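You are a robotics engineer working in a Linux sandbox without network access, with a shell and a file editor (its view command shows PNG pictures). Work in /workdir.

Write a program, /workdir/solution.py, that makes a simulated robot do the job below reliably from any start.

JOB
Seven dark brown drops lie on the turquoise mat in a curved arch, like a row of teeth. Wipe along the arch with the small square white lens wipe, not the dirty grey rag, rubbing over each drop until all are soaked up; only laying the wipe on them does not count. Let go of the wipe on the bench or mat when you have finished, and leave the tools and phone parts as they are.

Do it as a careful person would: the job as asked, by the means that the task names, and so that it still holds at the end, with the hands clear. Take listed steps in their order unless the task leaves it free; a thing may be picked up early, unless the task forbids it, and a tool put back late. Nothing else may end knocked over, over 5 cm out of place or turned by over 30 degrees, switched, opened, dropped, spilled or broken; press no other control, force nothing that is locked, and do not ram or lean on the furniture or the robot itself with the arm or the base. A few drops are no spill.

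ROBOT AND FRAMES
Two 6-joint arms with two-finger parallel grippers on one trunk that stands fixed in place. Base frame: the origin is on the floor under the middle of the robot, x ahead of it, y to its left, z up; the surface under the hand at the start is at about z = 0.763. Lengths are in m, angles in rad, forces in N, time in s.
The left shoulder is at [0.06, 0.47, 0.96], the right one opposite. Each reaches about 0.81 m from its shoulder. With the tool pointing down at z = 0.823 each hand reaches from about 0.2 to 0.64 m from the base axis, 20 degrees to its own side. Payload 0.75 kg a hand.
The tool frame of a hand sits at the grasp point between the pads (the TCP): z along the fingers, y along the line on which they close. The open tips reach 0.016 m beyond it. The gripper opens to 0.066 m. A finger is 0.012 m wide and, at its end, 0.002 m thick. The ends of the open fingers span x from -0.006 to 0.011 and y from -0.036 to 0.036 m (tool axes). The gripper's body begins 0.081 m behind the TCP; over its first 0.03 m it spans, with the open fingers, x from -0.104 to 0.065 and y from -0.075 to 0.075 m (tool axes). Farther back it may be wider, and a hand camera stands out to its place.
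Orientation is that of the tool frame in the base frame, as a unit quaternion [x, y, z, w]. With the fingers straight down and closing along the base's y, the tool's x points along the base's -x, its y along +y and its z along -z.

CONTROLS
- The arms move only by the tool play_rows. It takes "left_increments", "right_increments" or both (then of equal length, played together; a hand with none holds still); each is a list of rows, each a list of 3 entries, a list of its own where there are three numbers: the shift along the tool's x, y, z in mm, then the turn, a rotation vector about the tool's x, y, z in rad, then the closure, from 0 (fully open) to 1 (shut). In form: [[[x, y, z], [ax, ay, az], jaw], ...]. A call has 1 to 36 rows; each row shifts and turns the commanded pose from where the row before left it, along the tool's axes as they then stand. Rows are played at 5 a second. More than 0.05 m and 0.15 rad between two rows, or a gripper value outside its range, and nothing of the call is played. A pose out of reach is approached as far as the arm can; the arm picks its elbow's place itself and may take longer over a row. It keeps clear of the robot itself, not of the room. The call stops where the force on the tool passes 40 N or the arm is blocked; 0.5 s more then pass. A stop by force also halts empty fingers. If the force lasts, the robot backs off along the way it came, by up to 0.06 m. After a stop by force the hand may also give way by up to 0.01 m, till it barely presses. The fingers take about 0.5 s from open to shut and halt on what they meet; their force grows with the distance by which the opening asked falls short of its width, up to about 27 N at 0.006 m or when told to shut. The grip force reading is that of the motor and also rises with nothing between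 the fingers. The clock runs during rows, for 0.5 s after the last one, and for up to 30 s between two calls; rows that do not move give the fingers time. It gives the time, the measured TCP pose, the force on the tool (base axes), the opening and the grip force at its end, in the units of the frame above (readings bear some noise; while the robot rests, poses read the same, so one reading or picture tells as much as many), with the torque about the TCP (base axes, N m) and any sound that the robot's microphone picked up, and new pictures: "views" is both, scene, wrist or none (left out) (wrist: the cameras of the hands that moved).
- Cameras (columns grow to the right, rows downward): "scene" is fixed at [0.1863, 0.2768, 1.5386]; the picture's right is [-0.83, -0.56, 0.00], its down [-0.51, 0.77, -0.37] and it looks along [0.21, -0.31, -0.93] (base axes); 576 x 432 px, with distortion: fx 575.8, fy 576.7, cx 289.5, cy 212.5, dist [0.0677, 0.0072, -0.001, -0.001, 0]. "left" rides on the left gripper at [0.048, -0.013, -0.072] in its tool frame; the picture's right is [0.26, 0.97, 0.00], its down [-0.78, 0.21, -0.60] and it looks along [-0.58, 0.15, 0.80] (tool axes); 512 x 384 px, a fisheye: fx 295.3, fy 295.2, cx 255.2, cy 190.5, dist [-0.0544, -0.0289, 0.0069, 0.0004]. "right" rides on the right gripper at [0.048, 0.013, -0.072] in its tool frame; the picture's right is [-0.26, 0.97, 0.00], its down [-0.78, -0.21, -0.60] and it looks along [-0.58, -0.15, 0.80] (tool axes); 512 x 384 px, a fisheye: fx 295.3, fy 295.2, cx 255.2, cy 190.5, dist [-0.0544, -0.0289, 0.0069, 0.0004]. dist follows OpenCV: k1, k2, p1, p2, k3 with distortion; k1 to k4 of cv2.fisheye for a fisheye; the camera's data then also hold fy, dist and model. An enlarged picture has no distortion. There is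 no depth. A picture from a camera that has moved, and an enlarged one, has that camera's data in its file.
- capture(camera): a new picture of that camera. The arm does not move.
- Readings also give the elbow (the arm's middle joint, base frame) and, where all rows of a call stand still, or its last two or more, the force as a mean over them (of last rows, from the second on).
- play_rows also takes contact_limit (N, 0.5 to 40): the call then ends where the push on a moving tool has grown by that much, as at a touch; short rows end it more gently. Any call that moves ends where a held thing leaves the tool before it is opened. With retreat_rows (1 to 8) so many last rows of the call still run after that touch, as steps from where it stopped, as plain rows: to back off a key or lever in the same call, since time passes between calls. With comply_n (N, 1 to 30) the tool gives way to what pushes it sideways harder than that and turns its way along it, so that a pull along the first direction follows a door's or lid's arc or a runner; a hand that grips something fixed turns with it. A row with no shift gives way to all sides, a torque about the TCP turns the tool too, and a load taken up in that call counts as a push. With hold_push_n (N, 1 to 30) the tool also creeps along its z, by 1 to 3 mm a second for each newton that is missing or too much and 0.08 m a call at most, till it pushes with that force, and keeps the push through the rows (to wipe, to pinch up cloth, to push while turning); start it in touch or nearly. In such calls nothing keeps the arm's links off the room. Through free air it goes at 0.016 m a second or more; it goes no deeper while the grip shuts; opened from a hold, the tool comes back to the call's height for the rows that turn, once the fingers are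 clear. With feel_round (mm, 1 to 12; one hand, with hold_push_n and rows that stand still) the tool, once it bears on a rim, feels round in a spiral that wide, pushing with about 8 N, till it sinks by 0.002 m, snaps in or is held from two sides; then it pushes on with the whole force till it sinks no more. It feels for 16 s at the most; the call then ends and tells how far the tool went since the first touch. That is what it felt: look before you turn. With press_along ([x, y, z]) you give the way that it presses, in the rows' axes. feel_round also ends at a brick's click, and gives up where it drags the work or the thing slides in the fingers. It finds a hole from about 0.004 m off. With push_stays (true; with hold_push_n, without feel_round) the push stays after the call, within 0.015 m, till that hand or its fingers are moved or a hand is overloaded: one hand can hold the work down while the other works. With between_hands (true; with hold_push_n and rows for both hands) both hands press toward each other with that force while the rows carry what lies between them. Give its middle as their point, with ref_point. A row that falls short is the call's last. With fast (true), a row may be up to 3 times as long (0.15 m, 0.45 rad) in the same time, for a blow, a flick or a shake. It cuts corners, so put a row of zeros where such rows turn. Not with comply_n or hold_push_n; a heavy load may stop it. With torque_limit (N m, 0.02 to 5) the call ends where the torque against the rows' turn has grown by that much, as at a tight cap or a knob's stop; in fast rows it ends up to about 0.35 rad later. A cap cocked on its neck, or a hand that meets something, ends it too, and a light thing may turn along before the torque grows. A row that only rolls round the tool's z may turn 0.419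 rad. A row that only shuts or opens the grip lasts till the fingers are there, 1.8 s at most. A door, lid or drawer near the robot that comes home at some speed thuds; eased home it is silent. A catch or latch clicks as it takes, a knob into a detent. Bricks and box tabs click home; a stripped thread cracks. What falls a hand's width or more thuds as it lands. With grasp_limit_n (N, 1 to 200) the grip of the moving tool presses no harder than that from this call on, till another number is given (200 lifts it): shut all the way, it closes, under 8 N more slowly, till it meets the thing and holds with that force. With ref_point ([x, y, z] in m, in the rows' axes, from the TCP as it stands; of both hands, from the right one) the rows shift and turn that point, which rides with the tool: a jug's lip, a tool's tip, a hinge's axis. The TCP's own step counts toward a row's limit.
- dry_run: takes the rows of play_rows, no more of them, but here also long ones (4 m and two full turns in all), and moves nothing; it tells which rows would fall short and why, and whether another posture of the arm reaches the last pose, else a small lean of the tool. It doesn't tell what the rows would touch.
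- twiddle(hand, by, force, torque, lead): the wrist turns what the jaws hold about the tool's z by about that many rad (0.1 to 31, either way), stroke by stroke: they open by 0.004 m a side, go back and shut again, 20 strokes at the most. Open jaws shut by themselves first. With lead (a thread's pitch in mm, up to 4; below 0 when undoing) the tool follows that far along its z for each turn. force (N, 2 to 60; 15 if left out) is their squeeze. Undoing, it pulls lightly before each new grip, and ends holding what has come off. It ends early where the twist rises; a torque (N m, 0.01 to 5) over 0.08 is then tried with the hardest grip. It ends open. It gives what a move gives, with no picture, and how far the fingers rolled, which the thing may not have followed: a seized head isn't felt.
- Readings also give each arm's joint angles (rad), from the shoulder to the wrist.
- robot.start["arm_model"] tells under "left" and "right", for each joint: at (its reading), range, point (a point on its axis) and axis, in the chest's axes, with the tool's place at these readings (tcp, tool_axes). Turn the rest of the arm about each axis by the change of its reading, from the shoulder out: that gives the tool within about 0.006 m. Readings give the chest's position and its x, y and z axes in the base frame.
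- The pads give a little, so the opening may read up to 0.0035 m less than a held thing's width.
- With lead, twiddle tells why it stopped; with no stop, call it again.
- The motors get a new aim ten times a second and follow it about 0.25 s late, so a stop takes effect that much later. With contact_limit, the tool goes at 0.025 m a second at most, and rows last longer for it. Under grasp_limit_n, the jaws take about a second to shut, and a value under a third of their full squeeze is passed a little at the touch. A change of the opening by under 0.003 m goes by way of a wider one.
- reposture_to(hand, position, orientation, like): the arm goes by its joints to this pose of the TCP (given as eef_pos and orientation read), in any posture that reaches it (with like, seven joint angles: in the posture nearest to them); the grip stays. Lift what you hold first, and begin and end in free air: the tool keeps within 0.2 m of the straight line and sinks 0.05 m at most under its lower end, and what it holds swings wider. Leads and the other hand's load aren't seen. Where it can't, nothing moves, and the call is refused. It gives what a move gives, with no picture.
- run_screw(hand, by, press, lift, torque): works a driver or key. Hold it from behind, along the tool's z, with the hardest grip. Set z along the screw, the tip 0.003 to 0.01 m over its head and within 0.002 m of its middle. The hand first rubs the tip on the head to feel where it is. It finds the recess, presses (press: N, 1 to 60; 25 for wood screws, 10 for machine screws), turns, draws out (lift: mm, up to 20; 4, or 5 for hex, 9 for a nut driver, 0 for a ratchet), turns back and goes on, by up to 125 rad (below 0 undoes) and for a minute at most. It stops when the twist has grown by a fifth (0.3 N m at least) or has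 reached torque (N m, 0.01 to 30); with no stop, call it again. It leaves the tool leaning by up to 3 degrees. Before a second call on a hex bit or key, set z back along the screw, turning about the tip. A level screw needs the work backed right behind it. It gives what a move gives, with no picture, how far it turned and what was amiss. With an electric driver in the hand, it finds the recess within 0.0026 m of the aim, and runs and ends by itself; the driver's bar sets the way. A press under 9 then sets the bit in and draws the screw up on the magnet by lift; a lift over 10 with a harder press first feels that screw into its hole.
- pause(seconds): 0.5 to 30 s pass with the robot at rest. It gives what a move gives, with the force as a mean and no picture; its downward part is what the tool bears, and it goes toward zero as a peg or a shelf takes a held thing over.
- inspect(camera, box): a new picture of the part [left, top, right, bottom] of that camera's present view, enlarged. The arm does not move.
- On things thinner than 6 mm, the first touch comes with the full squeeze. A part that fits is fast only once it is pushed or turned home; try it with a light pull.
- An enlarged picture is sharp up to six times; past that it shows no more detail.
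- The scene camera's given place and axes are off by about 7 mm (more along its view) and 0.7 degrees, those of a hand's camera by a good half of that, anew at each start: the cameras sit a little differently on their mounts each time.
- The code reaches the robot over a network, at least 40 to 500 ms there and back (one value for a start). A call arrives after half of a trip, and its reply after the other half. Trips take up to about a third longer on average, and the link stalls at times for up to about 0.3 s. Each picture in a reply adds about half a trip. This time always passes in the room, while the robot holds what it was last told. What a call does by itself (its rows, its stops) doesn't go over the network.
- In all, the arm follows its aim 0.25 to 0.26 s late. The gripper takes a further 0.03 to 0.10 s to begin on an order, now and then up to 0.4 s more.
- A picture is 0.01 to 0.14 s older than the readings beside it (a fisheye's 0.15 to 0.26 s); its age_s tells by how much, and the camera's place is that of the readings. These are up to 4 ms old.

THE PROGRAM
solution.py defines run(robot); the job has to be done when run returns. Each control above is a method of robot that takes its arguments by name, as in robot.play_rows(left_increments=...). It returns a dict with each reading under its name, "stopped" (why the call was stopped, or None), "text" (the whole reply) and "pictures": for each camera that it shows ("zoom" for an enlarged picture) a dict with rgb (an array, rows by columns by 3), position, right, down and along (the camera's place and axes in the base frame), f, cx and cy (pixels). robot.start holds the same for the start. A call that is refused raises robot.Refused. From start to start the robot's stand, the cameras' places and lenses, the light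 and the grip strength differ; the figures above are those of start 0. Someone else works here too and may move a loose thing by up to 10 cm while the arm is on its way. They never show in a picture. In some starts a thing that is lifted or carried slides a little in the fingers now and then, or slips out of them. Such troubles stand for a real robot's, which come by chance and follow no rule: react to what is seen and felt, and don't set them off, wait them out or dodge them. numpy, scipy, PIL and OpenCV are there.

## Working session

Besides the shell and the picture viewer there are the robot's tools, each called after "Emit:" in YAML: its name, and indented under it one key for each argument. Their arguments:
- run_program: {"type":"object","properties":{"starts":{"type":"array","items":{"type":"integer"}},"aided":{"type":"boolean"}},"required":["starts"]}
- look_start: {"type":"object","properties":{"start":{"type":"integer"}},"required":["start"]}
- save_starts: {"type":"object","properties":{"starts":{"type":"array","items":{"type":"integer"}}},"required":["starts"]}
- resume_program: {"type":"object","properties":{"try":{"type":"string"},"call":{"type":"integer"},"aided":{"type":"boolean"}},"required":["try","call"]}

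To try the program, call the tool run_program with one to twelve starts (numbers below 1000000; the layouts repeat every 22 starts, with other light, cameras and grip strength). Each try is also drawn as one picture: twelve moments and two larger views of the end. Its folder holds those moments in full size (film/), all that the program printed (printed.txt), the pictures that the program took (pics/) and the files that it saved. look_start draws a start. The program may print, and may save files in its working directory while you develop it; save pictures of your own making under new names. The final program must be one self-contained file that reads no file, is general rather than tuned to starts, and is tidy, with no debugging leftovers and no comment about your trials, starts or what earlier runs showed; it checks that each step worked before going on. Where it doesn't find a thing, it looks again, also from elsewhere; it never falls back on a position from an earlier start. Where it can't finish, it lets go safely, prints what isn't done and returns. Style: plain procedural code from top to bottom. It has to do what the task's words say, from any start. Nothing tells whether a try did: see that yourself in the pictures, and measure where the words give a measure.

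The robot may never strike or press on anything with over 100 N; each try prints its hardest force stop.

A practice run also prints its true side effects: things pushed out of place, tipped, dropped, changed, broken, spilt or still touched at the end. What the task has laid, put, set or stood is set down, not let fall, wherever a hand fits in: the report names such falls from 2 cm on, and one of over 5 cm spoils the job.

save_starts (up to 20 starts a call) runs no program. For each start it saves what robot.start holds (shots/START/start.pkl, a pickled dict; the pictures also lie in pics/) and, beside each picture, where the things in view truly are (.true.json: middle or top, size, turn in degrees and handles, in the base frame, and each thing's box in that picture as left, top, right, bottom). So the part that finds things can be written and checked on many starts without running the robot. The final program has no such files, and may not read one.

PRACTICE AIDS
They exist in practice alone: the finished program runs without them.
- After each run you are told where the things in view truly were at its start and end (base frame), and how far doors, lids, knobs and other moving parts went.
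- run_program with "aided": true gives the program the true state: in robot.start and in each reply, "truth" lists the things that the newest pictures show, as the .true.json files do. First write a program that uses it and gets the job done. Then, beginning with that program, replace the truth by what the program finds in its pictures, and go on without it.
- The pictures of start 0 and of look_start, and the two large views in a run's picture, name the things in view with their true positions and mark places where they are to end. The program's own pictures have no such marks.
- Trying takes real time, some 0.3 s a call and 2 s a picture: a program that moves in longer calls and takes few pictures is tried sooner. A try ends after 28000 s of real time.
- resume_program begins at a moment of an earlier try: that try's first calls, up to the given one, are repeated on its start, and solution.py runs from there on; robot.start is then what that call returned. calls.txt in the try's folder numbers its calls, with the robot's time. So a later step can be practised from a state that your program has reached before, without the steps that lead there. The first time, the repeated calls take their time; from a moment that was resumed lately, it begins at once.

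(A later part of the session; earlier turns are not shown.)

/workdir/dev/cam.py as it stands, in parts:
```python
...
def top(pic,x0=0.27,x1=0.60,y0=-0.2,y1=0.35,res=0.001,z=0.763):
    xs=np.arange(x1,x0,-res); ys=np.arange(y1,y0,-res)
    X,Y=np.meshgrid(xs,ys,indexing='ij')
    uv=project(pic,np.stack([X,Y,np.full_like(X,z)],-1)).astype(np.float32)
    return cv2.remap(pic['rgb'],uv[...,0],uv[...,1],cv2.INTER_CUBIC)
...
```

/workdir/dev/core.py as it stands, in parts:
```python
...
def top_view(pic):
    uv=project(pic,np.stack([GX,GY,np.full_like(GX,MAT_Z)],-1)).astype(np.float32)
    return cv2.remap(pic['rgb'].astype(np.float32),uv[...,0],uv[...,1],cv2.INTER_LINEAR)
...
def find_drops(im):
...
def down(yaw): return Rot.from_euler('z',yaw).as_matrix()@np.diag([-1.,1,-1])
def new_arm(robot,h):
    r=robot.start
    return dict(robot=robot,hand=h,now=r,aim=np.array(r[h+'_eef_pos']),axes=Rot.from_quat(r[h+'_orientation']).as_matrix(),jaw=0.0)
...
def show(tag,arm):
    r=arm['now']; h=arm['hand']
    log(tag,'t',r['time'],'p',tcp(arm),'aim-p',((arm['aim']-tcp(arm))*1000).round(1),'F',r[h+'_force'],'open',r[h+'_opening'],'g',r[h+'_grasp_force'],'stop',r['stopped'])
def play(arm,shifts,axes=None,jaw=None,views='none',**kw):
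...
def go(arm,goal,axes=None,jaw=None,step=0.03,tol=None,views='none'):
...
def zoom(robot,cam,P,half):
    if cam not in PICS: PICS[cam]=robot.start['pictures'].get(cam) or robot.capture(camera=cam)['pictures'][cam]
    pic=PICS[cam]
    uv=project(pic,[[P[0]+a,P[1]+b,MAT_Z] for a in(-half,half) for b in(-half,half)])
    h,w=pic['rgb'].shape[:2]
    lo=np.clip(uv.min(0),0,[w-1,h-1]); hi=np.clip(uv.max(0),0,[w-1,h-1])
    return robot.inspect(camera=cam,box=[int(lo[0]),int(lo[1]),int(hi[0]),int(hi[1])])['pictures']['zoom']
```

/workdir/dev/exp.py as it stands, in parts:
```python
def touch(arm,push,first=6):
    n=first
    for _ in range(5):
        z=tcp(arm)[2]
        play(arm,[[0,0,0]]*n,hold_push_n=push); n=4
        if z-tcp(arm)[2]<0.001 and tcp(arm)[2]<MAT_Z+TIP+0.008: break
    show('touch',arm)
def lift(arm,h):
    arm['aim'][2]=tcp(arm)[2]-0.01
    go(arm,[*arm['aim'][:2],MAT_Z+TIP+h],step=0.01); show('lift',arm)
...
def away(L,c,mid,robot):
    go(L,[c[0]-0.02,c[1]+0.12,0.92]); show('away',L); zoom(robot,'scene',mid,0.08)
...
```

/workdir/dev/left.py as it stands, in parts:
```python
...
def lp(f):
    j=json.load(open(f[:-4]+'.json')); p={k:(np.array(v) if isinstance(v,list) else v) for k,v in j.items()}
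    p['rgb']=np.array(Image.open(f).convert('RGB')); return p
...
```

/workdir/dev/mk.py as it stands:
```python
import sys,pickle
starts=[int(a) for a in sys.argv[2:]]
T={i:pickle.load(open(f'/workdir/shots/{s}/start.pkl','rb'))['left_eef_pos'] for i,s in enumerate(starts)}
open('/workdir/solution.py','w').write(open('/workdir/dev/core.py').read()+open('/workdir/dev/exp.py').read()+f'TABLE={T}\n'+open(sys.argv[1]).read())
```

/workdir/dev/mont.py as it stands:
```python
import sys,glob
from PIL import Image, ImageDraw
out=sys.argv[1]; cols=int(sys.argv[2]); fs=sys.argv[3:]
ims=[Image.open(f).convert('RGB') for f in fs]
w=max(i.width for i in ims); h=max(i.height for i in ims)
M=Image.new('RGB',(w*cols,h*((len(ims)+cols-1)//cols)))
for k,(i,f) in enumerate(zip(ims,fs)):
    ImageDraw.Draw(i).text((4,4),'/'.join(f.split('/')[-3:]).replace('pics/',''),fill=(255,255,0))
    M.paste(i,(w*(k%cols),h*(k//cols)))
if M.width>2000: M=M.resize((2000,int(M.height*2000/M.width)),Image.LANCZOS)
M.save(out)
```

View /tmp/m.png

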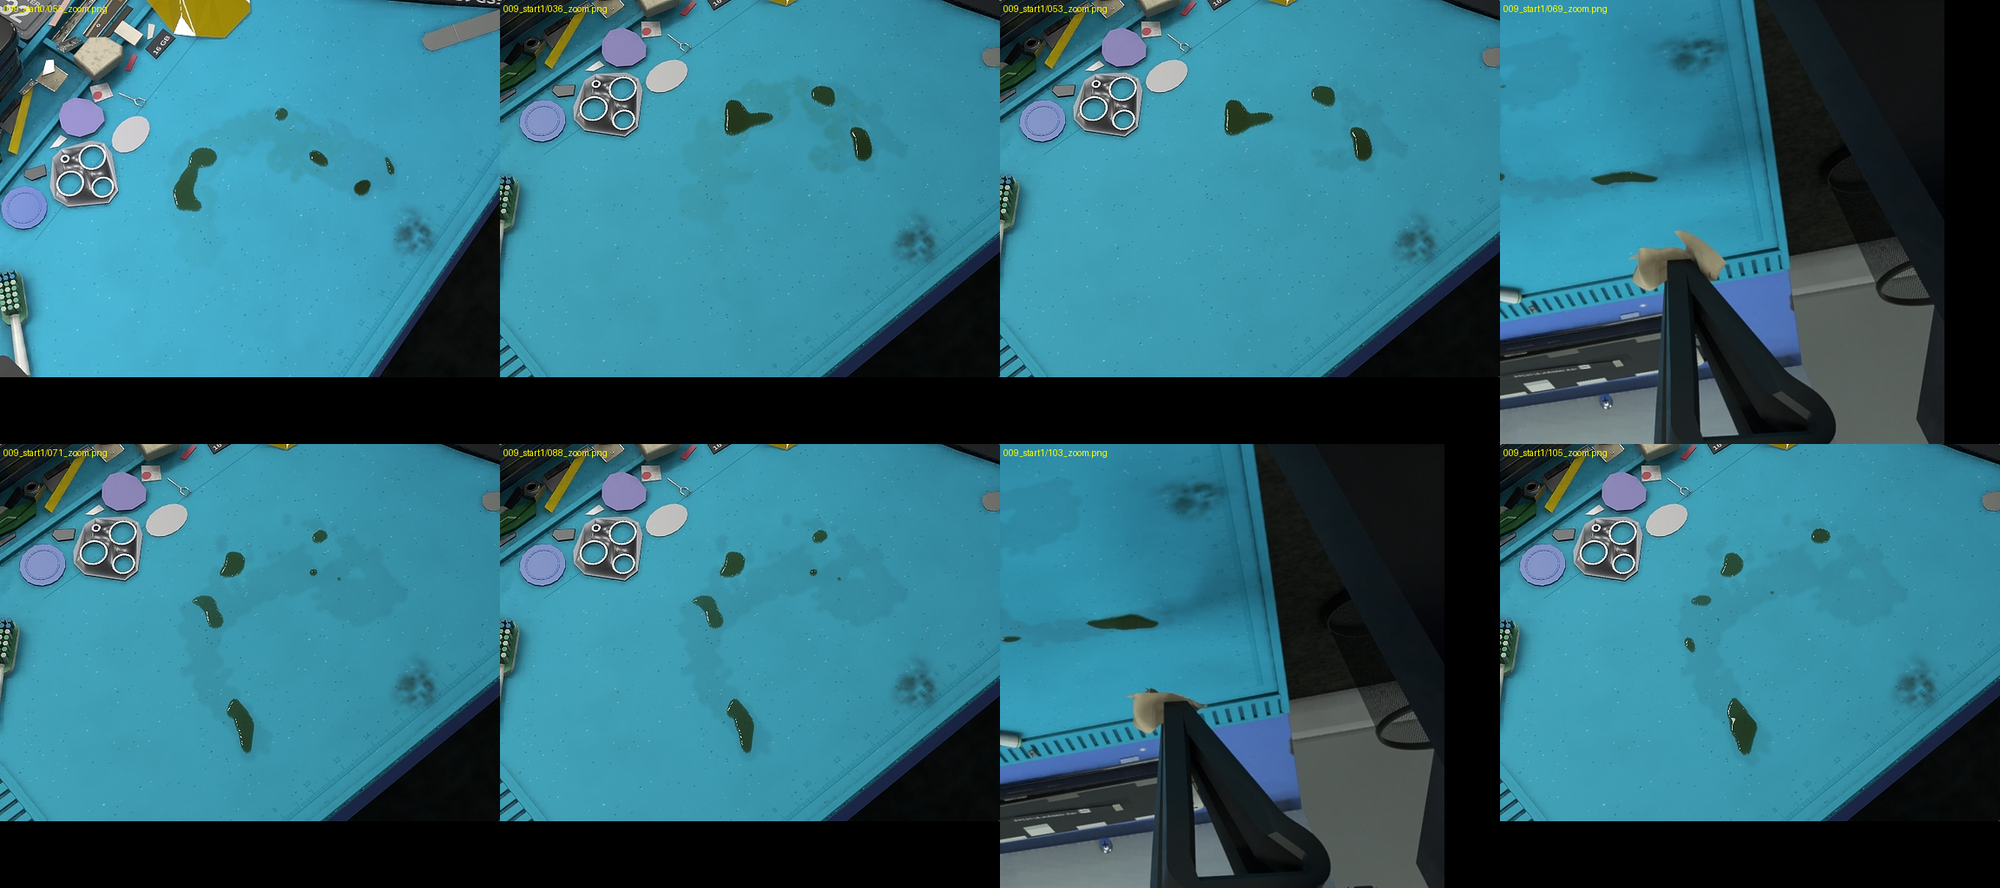

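View /tmp/m2.png

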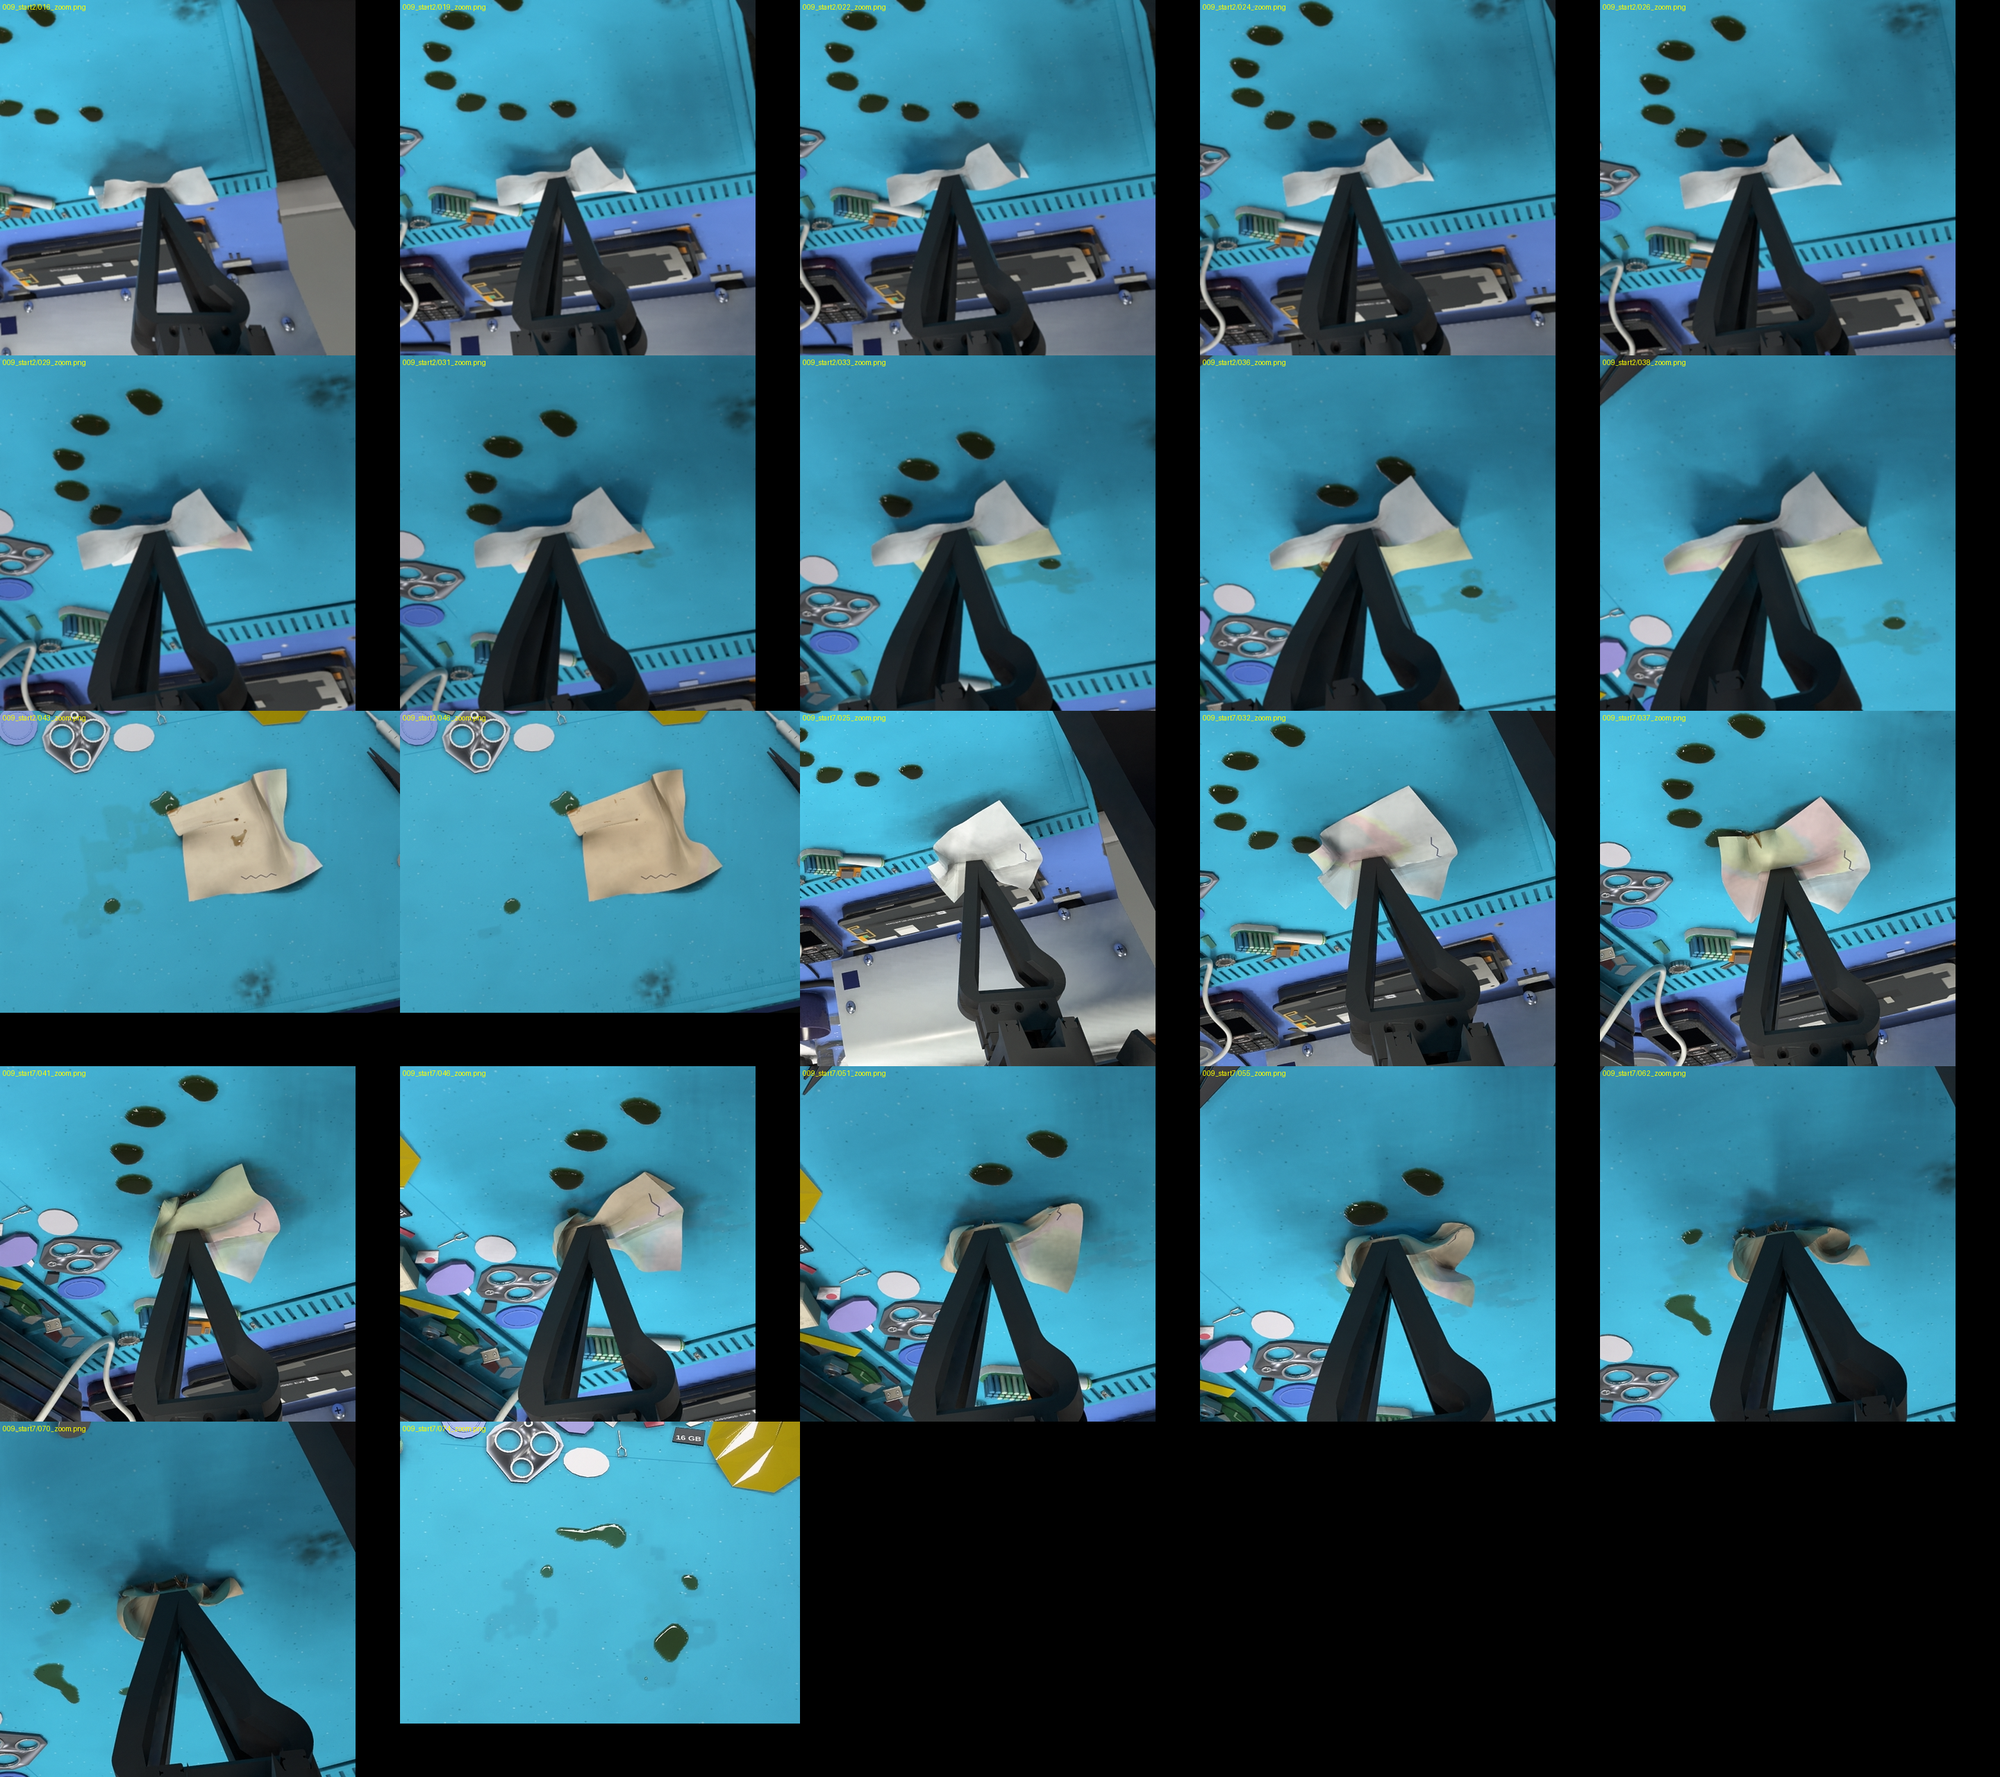

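```bash
cd /workdir; python3 - <<'E'
from PIL import Image
a=[Image.open(f'runs/009_start2/pics/{n}_zoom.png') for n in ('043','046')]
M=Image.new('RGB',(1800,800))
for k,i in enumerate(a): M.paste(i.crop((80,40,500,400)).resize((900,771),Image.LANCZOS),(900*k,0))
M.save('/tmp/m.png')
E
tail -5 runs/009_start2/calls.txt; cat runs/009_start2/log.txt | cut -c1-190 | tail -24
cat > dev/e7.py <<'E'
def run(robot):
    mid=[0.41,0.115]
    L=new_arm(robot,'left'); L['jaw']=0.3
    play(L,[[0,0,0]],grasp_limit_n=200)
    g=np.array([0.415,0.045])
    go(L,[*g,0.85],down(0)); go(L,[*g,0.795],tol=0.004); touch(L,4)
    play(L,[[0,0,0]]*2,jaw=1.0,hold_push_n=4); show('close',L)
    lift(L,0.06); robot.capture(camera='right')
    go(L,[0.35,0.12,0.85]); robot.pause(seconds=3); robot.capture(camera='right')
    away(L,np.array([0.39,0.24]),mid,robot)
E
python3 dev/mk.py dev/e7.py 2
```

```text
34 42.2 s play_rows
35 45.2 s play_rows
36 45.4 s inspect
37 66.3 s pause
38 66.5 s inspect
close t 15.8 p [0.3862 0.2196 0.7806] aim-p [-3.9  1.3  6.7] F [-0.4, -0.2, 12.3] open 0.0014 g 32.9 stop None
lift t 17.3 p [0.3778 0.226  0.7977] aim-p [ 4.5 -5.1 11.3] F [-2.6, 2.3, -9.4] open 0.0014 g 33.4 stop None
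PINCHED 0
lim t 18.8 p [0.3779 0.2252 0.7988] aim-p [ 4.4 -4.3 10.2] F [0.8, -0.8, -8.9] open 0.0016 g 4.9 stop None
    wipe [0.38, 0.241, 0.777] [[0.354, 0.287, 0.77], [0.345, 0.213, 0.779], [0.401, 0.199, 0.785], [0.424, 0.266, 0.763]] 0.78
    wipe [0.414, 0.226, 0.771] [[0.376, 0.264, 0.767], [0.389, 0.19, 0.771], [0.444, 0.19, 0.779], [0.449, 0.264, 0.763]] 0.8
drag t 23.3 p [0.4175 0.193  0.7972] aim-p [-1.1 -3.  -4.6] F [-13.4, 11.1, 1.9] open 0.0016 g 4.8 stop None
    wipe [0.416, 0.208, 0.775] [[0.379, 0.246, 0.765], [0.389, 0.172, 0.776], [0.446, 0.172, 0.785], [0.452, 0.243, 0.763]] 0.75
drag t 25.6 p [0.416  0.173  0.7959] aim-p [ 0.4 -3.  -3.3] F [-14.1, 12.7, 2.2] open 0.0016 g 4.7 stop None
    wipe [0.414, 0.188, 0.774] [[0.378, 0.226, 0.765], [0.388, 0.152, 0.775], [0.444, 0.152, 0.784], [0.451, 0.224, 0.763]] 0.77
drag t 27.7 p [0.4164 0.1535 0.7956] aim-p [-0.  -3.5 -3. ] F [-12.9, 13.1, 2.4] open 0.0016 g 3.9 stop None
    wipe [0.415, 0.169, 0.773] [[0.378, 0.207, 0.765], [0.388, 0.132, 0.774], [0.445, 0.132, 0.783], [0.451, 0.205, 0.763]] 0.76
drag t 30.0 p [0.4173 0.1341 0.7952] aim-p [-0.9 -4.1 -2.6] F [-13.7, 13.3, 1.8] open 0.0016 g 4.2 stop None
    wipe [0.416, 0.149, 0.773] [[0.38, 0.188, 0.767], [0.388, 0.114, 0.773], [0.446, 0.113, 0.783], [0.451, 0.185, 0.763]] 0.77
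drag t 32.3 p [0.4177 0.1138 0.7959] aim-p [-1.3 -3.8 -3.3] F [-14.5, 15.7, 2.3] open 0.0016 g 4.4 stop None
    wipe [0.416, 0.129, 0.773] [[0.381, 0.167, 0.763], [0.389, 0.093, 0.774], [0.445, 0.092, 0.786], [0.449, 0.166, 0.763]] 0.75
drag t 34.6 p [0.4179 0.0939 0.7938] aim-p [-1.5 -3.9 -1.2] F [-13.6, 17.4, 2.5] open 0.0016 g 4.4 stop None
    wipe [0.416, 0.11, 0.772] [[0.383, 0.149, 0.763], [0.389, 0.073, 0.772], [0.445, 0.074, 0.787], [0.445, 0.149, 0.763]] 0.76
drag t 36.8 p [0.4176 0.0739 0.7943] aim-p [-1.2 -3.9 -1.7] F [-15.9, 17.9, 2.3] open 0.0016 g 4.4 stop None
    wipe [0.415, 0.09, 0.772] [[0.383, 0.129, 0.763], [0.389, 0.053, 0.772], [0.446, 0.056, 0.788], [0.442, 0.13, 0.763]] 0.76
drag t 39.0 p [0.4183 0.0543 0.7944] aim-p [-1.9 -4.3 -1.8] F [-17.0, 19.0, 1.5] open 0.0016 g 4.1 stop None
    wipe [0.415, 0.071, 0.772] [[0.383, 0.11, 0.763], [0.39, 0.034, 0.772], [0.447, 0.037, 0.789], [0.44, 0.111, 0.763]] 0.72
lift t 42.2 p [0.4136 0.0587 0.8143] aim-p [ 2.8 -8.7 14.7] F [-1.3, 2.9, -9.2] open 0.0457 g 0.0 stop None
away t 45.2 p [0.3729 0.3591 0.922 ] aim-p [-2.9  0.9 -2. ] F [13.5, -5.3, -1.6] open 0.0457 g 0.1 stop None
```

View /tmp/m.png

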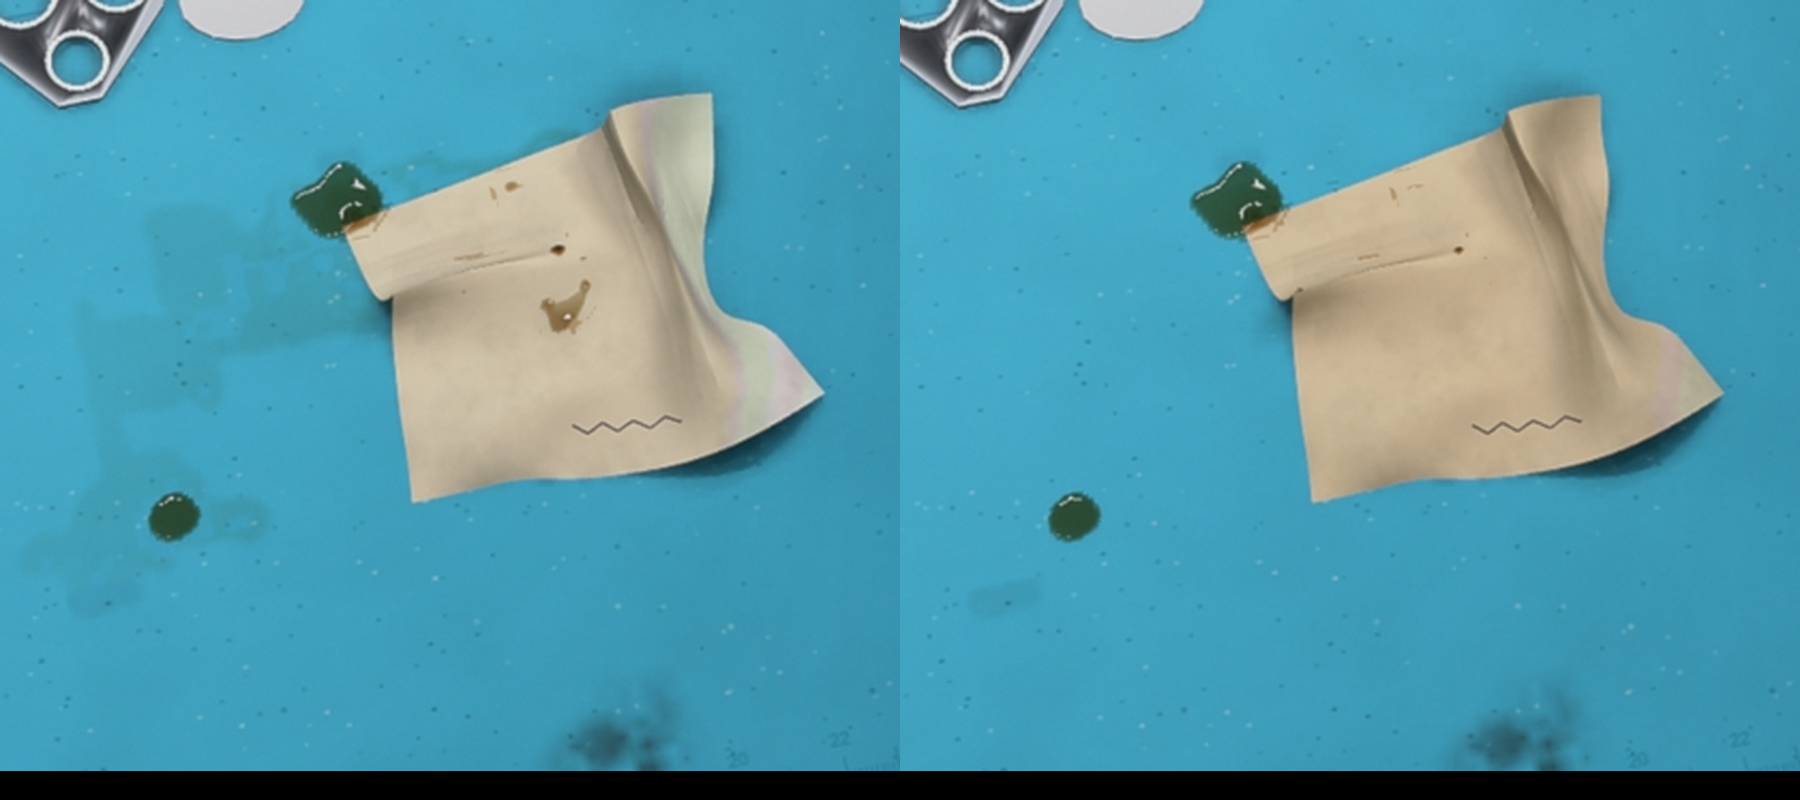

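Emit:
resume_program:
  try: "009_start2"
  call: 38
  aided: true

```text
start 2: the program ran to its end; ended at 89 s after 15 calls; force stops 0; side effects: wipe is still touched; picture: runs/010_start2/film.png
truly, at the start (base frame, m): lens wipe middle [0.39, 0.24, 0.764], its own corners [[0.365, 0.292, 0.767], [0.343, 0.206, 0.763], [0.415, 0.189, 0.764], [0.436, 0.274, 0.766]], 100% lying open; steel spatula middle [0.358, -0.054, 0.765], turned 54.0 degrees; new screen middle [0.443, 0.38, 0.769], turned -178.0 degrees; spray pump middle [0.635, 0.427, 0.924], slid to -0.0 (shut 0.0, open 0.006); open phone frame middle [0.435, 0.378, 0.765], turned 179.0 degrees; black tweezers arm middle [0.396, -0.049, 0.767], turned to 3.0 degrees (shut 3.0, open 0.0); backlight panel middle [0.427, 0.375, 0.761], turned -177.0 degrees; film tab middle [0.397, 0.336, 0.76], turned -90.0 degrees; black tweezers middle [0.403, -0.045, 0.764], turned 29.0 degrees; glue crumb middle [0.347, -0.119, 0.764], turned -90.0 degrees; glue syringe plunger middle [0.417, -0.058, 0.766], slid to 0.0 (shut 0.0, open 0.019); charging port flex middle [0.484, 0.266, 0.766], turned -118.0 degrees; contact strip middle [0.344, 0.427, 0.76], turned -90.0 degrees; contact strip middle [0.338, 0.429, 0.76], turned -90.0 degrees; glue syringe middle [0.449, -0.039, 0.766], turned -150.0 degrees; tape wad middle [0.341, 0.442, 0.761], turned -90.0 degrees
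truly, at the end (base frame, m): lens wipe middle [0.375, 0.363, 0.886], its own corners [[0.351, 0.372, 0.856], [0.353, 0.342, 0.893], [0.407, 0.352, 0.896], [0.398, 0.369, 0.849]], 21% lying open; flux syringe plunger middle [0.387, -0.14, 0.766], slid to 0.0 (shut 0.0, open 0.019); glue crumb middle [0.347, -0.119, 0.764], turned -90.0 degrees; flux syringe middle [0.424, -0.129, 0.766], turned -164.0 degrees; steel tweezers arm middle [0.413, -0.158, 0.767], turned to 3.0 degrees (shut 3.0, open 0.0); steel tweezers middle [0.419, -0.156, 0.764], turned 16.0 degrees; data plug middle [0.341, -0.181, 0.768], turned 165.0 degrees; steel spatula middle [0.358, -0.054, 0.765], turned 54.0 degrees; black tweezers arm middle [0.396, -0.049, 0.767], turned to 3.0 degrees (shut 3.0, open 0.0); black tweezers middle [0.403, -0.045, 0.764], turned 29.0 degrees; glue syringe plunger middle [0.417, -0.058, 0.766], slid to 0.0 (shut 0.0, open 0.019); abrasive pad middle [0.358, -0.213, 0.767], turned -91.0 degrees; back film middle [0.419, -0.196, 0.766], turned -90.0 degrees; steel spudger middle [0.442, -0.08, 0.766], turned 23.0 degrees; glue syringe middle [0.449, -0.039, 0.766], turned -150.0 degrees; film tab middle [0.397, 0.336, 0.76], turned -90.0 degrees
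truly, parts that move: spray pump slides from 0 (shut) to 6 (open) mm: -0 at the start, -0 to -0 on the way, -0 at the end; black tweezers arm turns from 3 (shut) to 0 (open) degrees: 3 at the start, 3 to 3 on the way, 3 at the end; glue syringe plunger slides from 0 (shut) to 19 (open) mm: 0 at the start, 0 to 0 on the way, 0 at the end; flux syringe plunger slides from 0 (shut) to 19 (open) mm: 0 at the start, 0 to 0 on the way, 0 at the end; steel tweezers arm turns from 3 (shut) to 0 (open) degrees: 3 at the start, 3 to 3 on the way, 3 at the end
```

```bash
cd /workdir; python3 dev/mont.py /tmp/m.png 3 runs/010_start2/pics/*right.png runs/010_start2/pics/*zoom.png; python3 - <<'E'
import numpy as np
from PIL import Image
for n in ('043','046'):
    a=np.array(Image.open(f'/workdir/runs/009_start2/pics/{n}_zoom.png').convert('RGB')).astype(float)
    def px(x,y):
        u=int(80+x*420/900); v=int(40+y*360/771); return a[v-2:v+3,u-2:u+3].mean((0,1)).round()
    print(n,[px(*p) for p in [(390,250),(450,350),(480,430),(600,400),(560,180),(690,150),(740,350),(795,390)]])
E
```

```text
043 [array([209., 198., 173.]), array([202., 189., 164.]), array([199., 188., 164.]), array([196., 182., 156.]), array([208., 197., 171.]), array([193., 196., 176.]), array([182., 182., 169.]), array([194., 186., 183.])]
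046 [array([207., 189., 157.]), array([200., 179., 149.]), array([197., 179., 149.]), array([194., 172., 141.]), array([205., 187., 155.]), array([193., 173., 143.]), array([179., 161., 132.]), array([175., 170., 146.])]
```

View /tmp/m.png

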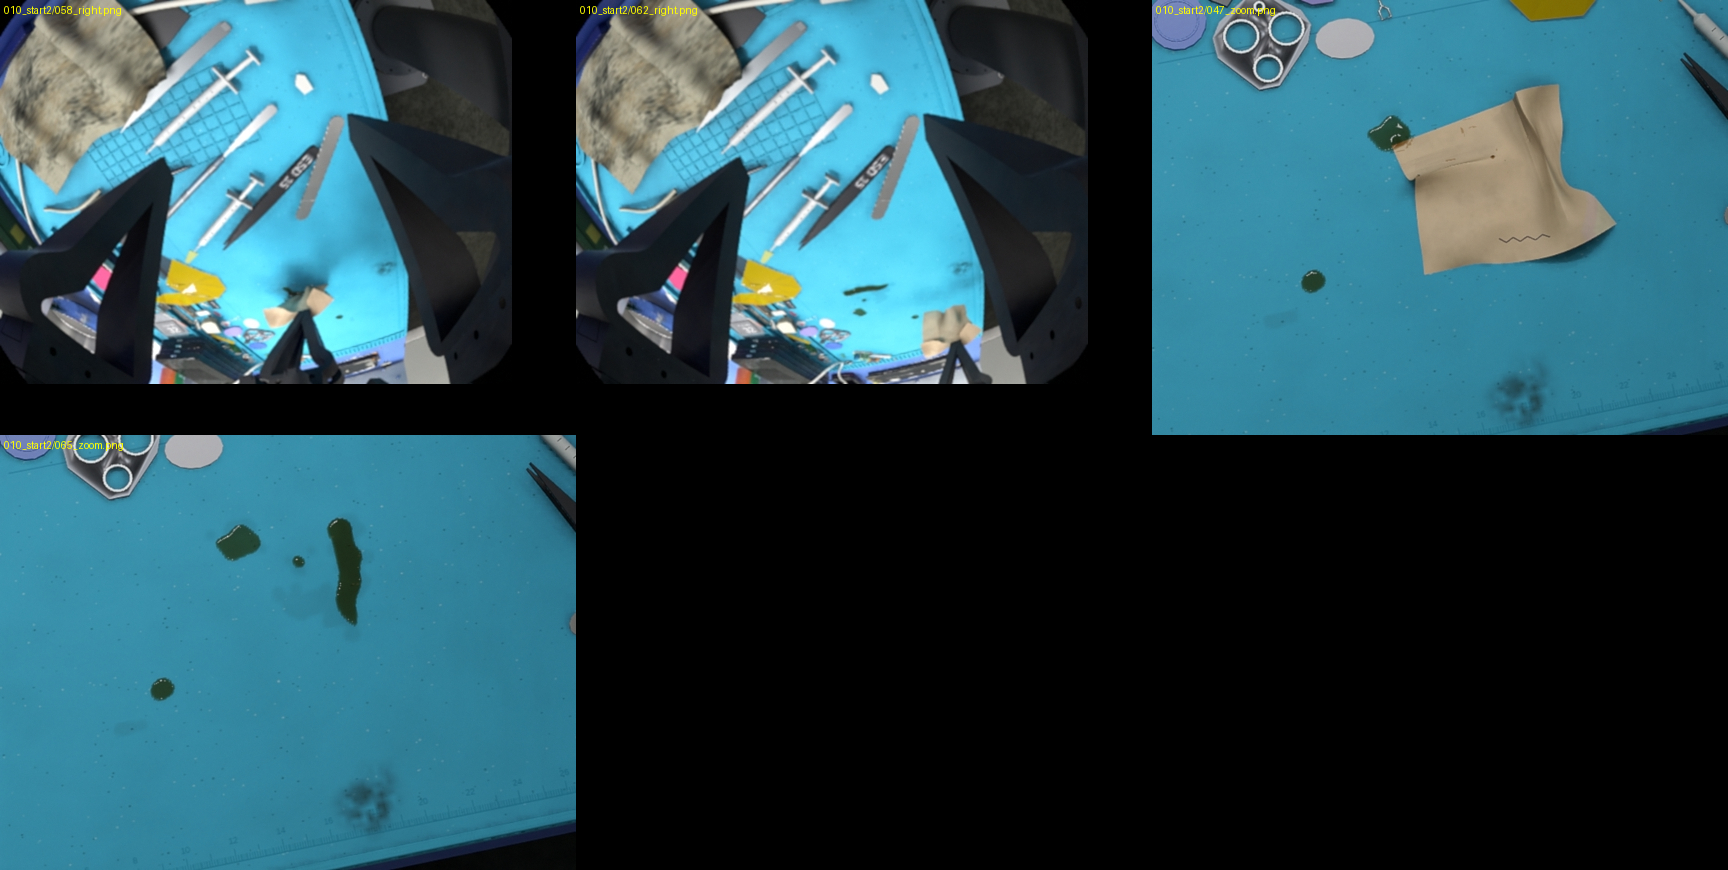

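```bash
cd /workdir; cat > dev/tint.py <<'E'
import sys,glob,numpy as np,cv2
from PIL import Image
for d in sys.argv[1:]:
    o=[]
    for f in sorted(glob.glob(d+'/pics/*zoom.png')):
        a=np.array(Image.open(f).convert('RGB')).astype(float); R,G,B=a.transpose(2,0,1)
        m=((R>110)&(R>0.93*G)&(R<1.3*G)&(B>0.55*R)&(B<1.08*R)).astype(np.uint8)
        m=cv2.morphologyEx(m,cv2.MORPH_OPEN,np.ones((7,7)))
        n,l,s,c=cv2.connectedComponentsWithStats(m)
        if n<2: continue
        h,w=m.shape
        k=1+np.argmax(s[1:,4]*np.exp(-(np.hypot(c[1:,0]-w/2,c[1:,1]-h/2)/150)**2))
        q=a[l==k]; o.append('%s%s:%.3f'%(f.split('/')[-1][:3],'s' if w==500 else '',np.median(q[:,2]/q[:,0])))
    print(d,' '.join(o))
E
python3 dev/tint.py runs/006_start{1,2,7,11} runs/008_start2 runs/009_start{1,2,7} runs/010_start2; cat runs/008_start2/calls.txt | tail -30 | tr '\n' ';'; python3 dev/mont.py /tmp/m.png 4 runs/008_start2/pics/*zoom.png
```

```text
runs/006_start1 013:1.016 016:1.016 018:1.016 020:1.029 023:0.964 025:1.006 027:0.931 030:0.882 032:0.917 034:0.815 037:0.809 042:0.794 045:0.778 047:0.719
runs/006_start2 012:0.995 015:1.017 017:1.025 020:1.033 022:1.027 025:1.019 027:0.938 030:0.928 032:0.842 035:0.838 037:0.843 043:0.756 045:0.739 048:0.747
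runs/006_start7 014:0.990 020:0.983 022:1.010 032:0.905 044:0.806 057:0.807 068:0.762 079:0.777 090:0.788 100:0.790 106:0.724 108:0.992
runs/006_start11 012:0.974 014:1.000 017:1.045 019:0.995 021:1.011 024:1.015 026:0.945 028:0.846 031:0.901 033:0.751 035:0.761 041:0.749 044:0.720 046:0.733
runs/008_start2 050:0.770 052:0.770 055:0.770 058:0.771 063:0.770 070:0.771 085:0.774 088:0.775
runs/009_start1 036:0.984 053:0.984 069:0.776 071:0.984 088:0.984 103:0.778 105:0.984
runs/009_start2 016:1.042 019:1.037 022:1.049 024:1.045 026:1.039 029:1.022 031:1.020 033:1.006 036:0.865 038:0.859 043:0.814 046:0.744
runs/009_start7 025:0.988 032:1.000 037:0.882 041:0.865 046:0.878 051:0.919 055:0.814 062:0.814 070:0.764 074:0.992
runs/010_start2 047:0.735 065:1.023
39 51.5 s inspect;40 51.9 s capture;41 52.2 s inspect;42 68.1 s pause;43 68.3 s inspect;44 99.2 s pause;45 99.4 s inspect;46 130.2 s pause;47 161.0 s pause;48 161.2 s inspect;49 192.0 s pause;50 222.8 s pause;51 253.5 s pause;52 253.8 s inspect;53 255.1 s pause;54 257.9 s play_rows;55 259.0 s play_rows;56 260.0 s play_rows;57 261.9 s play_rows;58 263.5 s play_rows;59 265.0 s play_rows;60 268.3 s play_rows;61 271.1 s play_rows;62 273.6 s play_rows;63 276.3 s play_rows;64 278.3 s play_rows;65 280.4 s play_rows;66 280.7 s inspect;67 301.5 s pause;68 301.8 s inspect;
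```

View /tmp/m.png

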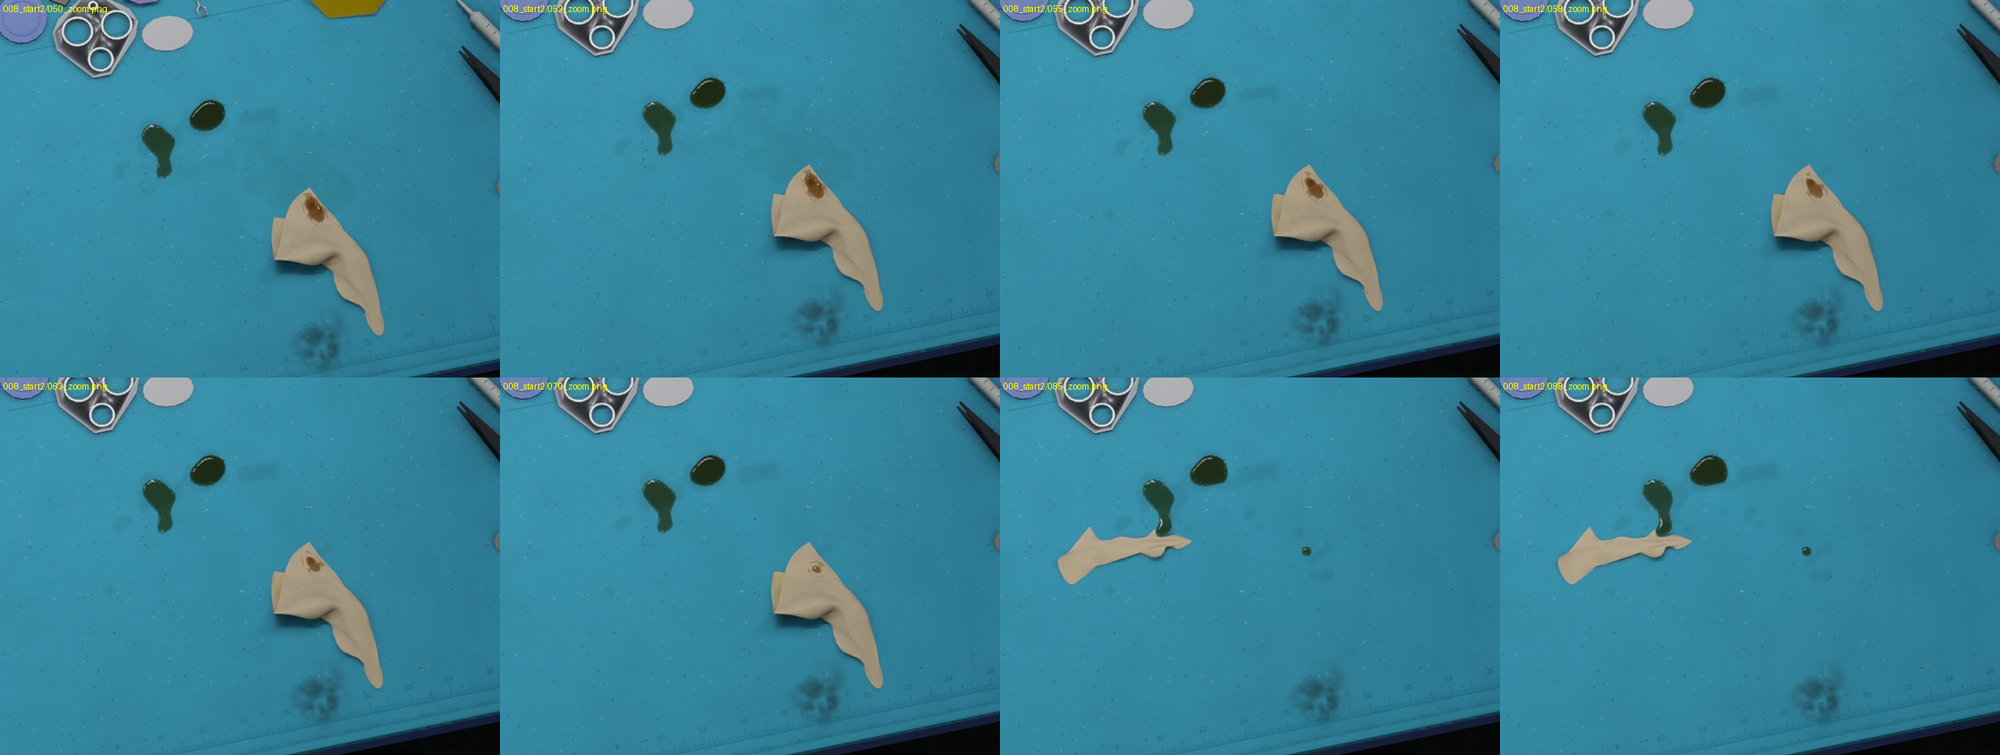

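```bash
cd /workdir; python3 - <<'E'
import sys; sys.path.insert(0,'dev')
from left import *
from cam import top
ims=[]
for f in ['runs/009_start2/pics/000_scene.png','runs/009_start2/pics/043_zoom.png','runs/009_start2/pics/046_zoom.png','runs/010_start2/pics/065_zoom.png']:
    p=lp(f); im=top(p,0.37,0.5,0.0,0.2,0.0004).copy()
    for d in find_drops(top_view(lp('runs/009_start2/pics/000_scene.png'))):
        cv2.circle(im,(int((0.2-d[1])/0.0004),int((0.5-d[0])/0.0004)),17,(255,0,0),1)
    cv2.drawMarker(im,(int((0.2-0.056)/0.0004),int((0.5-0.43)/0.0004)),(255,255,0))
    ims.append(im)
Image.fromarray(np.vstack([np.hstack(ims[:2]),np.hstack(ims[2:])])).save('/tmp/m.png')
E
cut -c1-200 runs/010_start2/log.txt
```

```text
touch t 76.2 p [0.4157 0.0457 0.7809] aim-p [-5.   0.7  0.1] F [0.9, -0.1, 10.3] open 0.045 g 0.0 stop None
close t 78.0 p [0.4171 0.0493 0.7809] aim-p [-6.4 -2.9  0.1] F [-12.8, 17.3, 8.0] open 0.0017 g 32.6 stop None
lift t 80.1 p [0.4095 0.0542 0.8184] aim-p [ 1.2 -7.8 20.6] F [-2.4, 2.6, -9.1] open 0.0017 g 32.8 stop None
away t 88.6 p [0.3733 0.3598 0.917 ] aim-p [-3.3  0.2  3. ] F [14.0, -6.2, -3.2] open 0.0017 g 33.1 stop None
```

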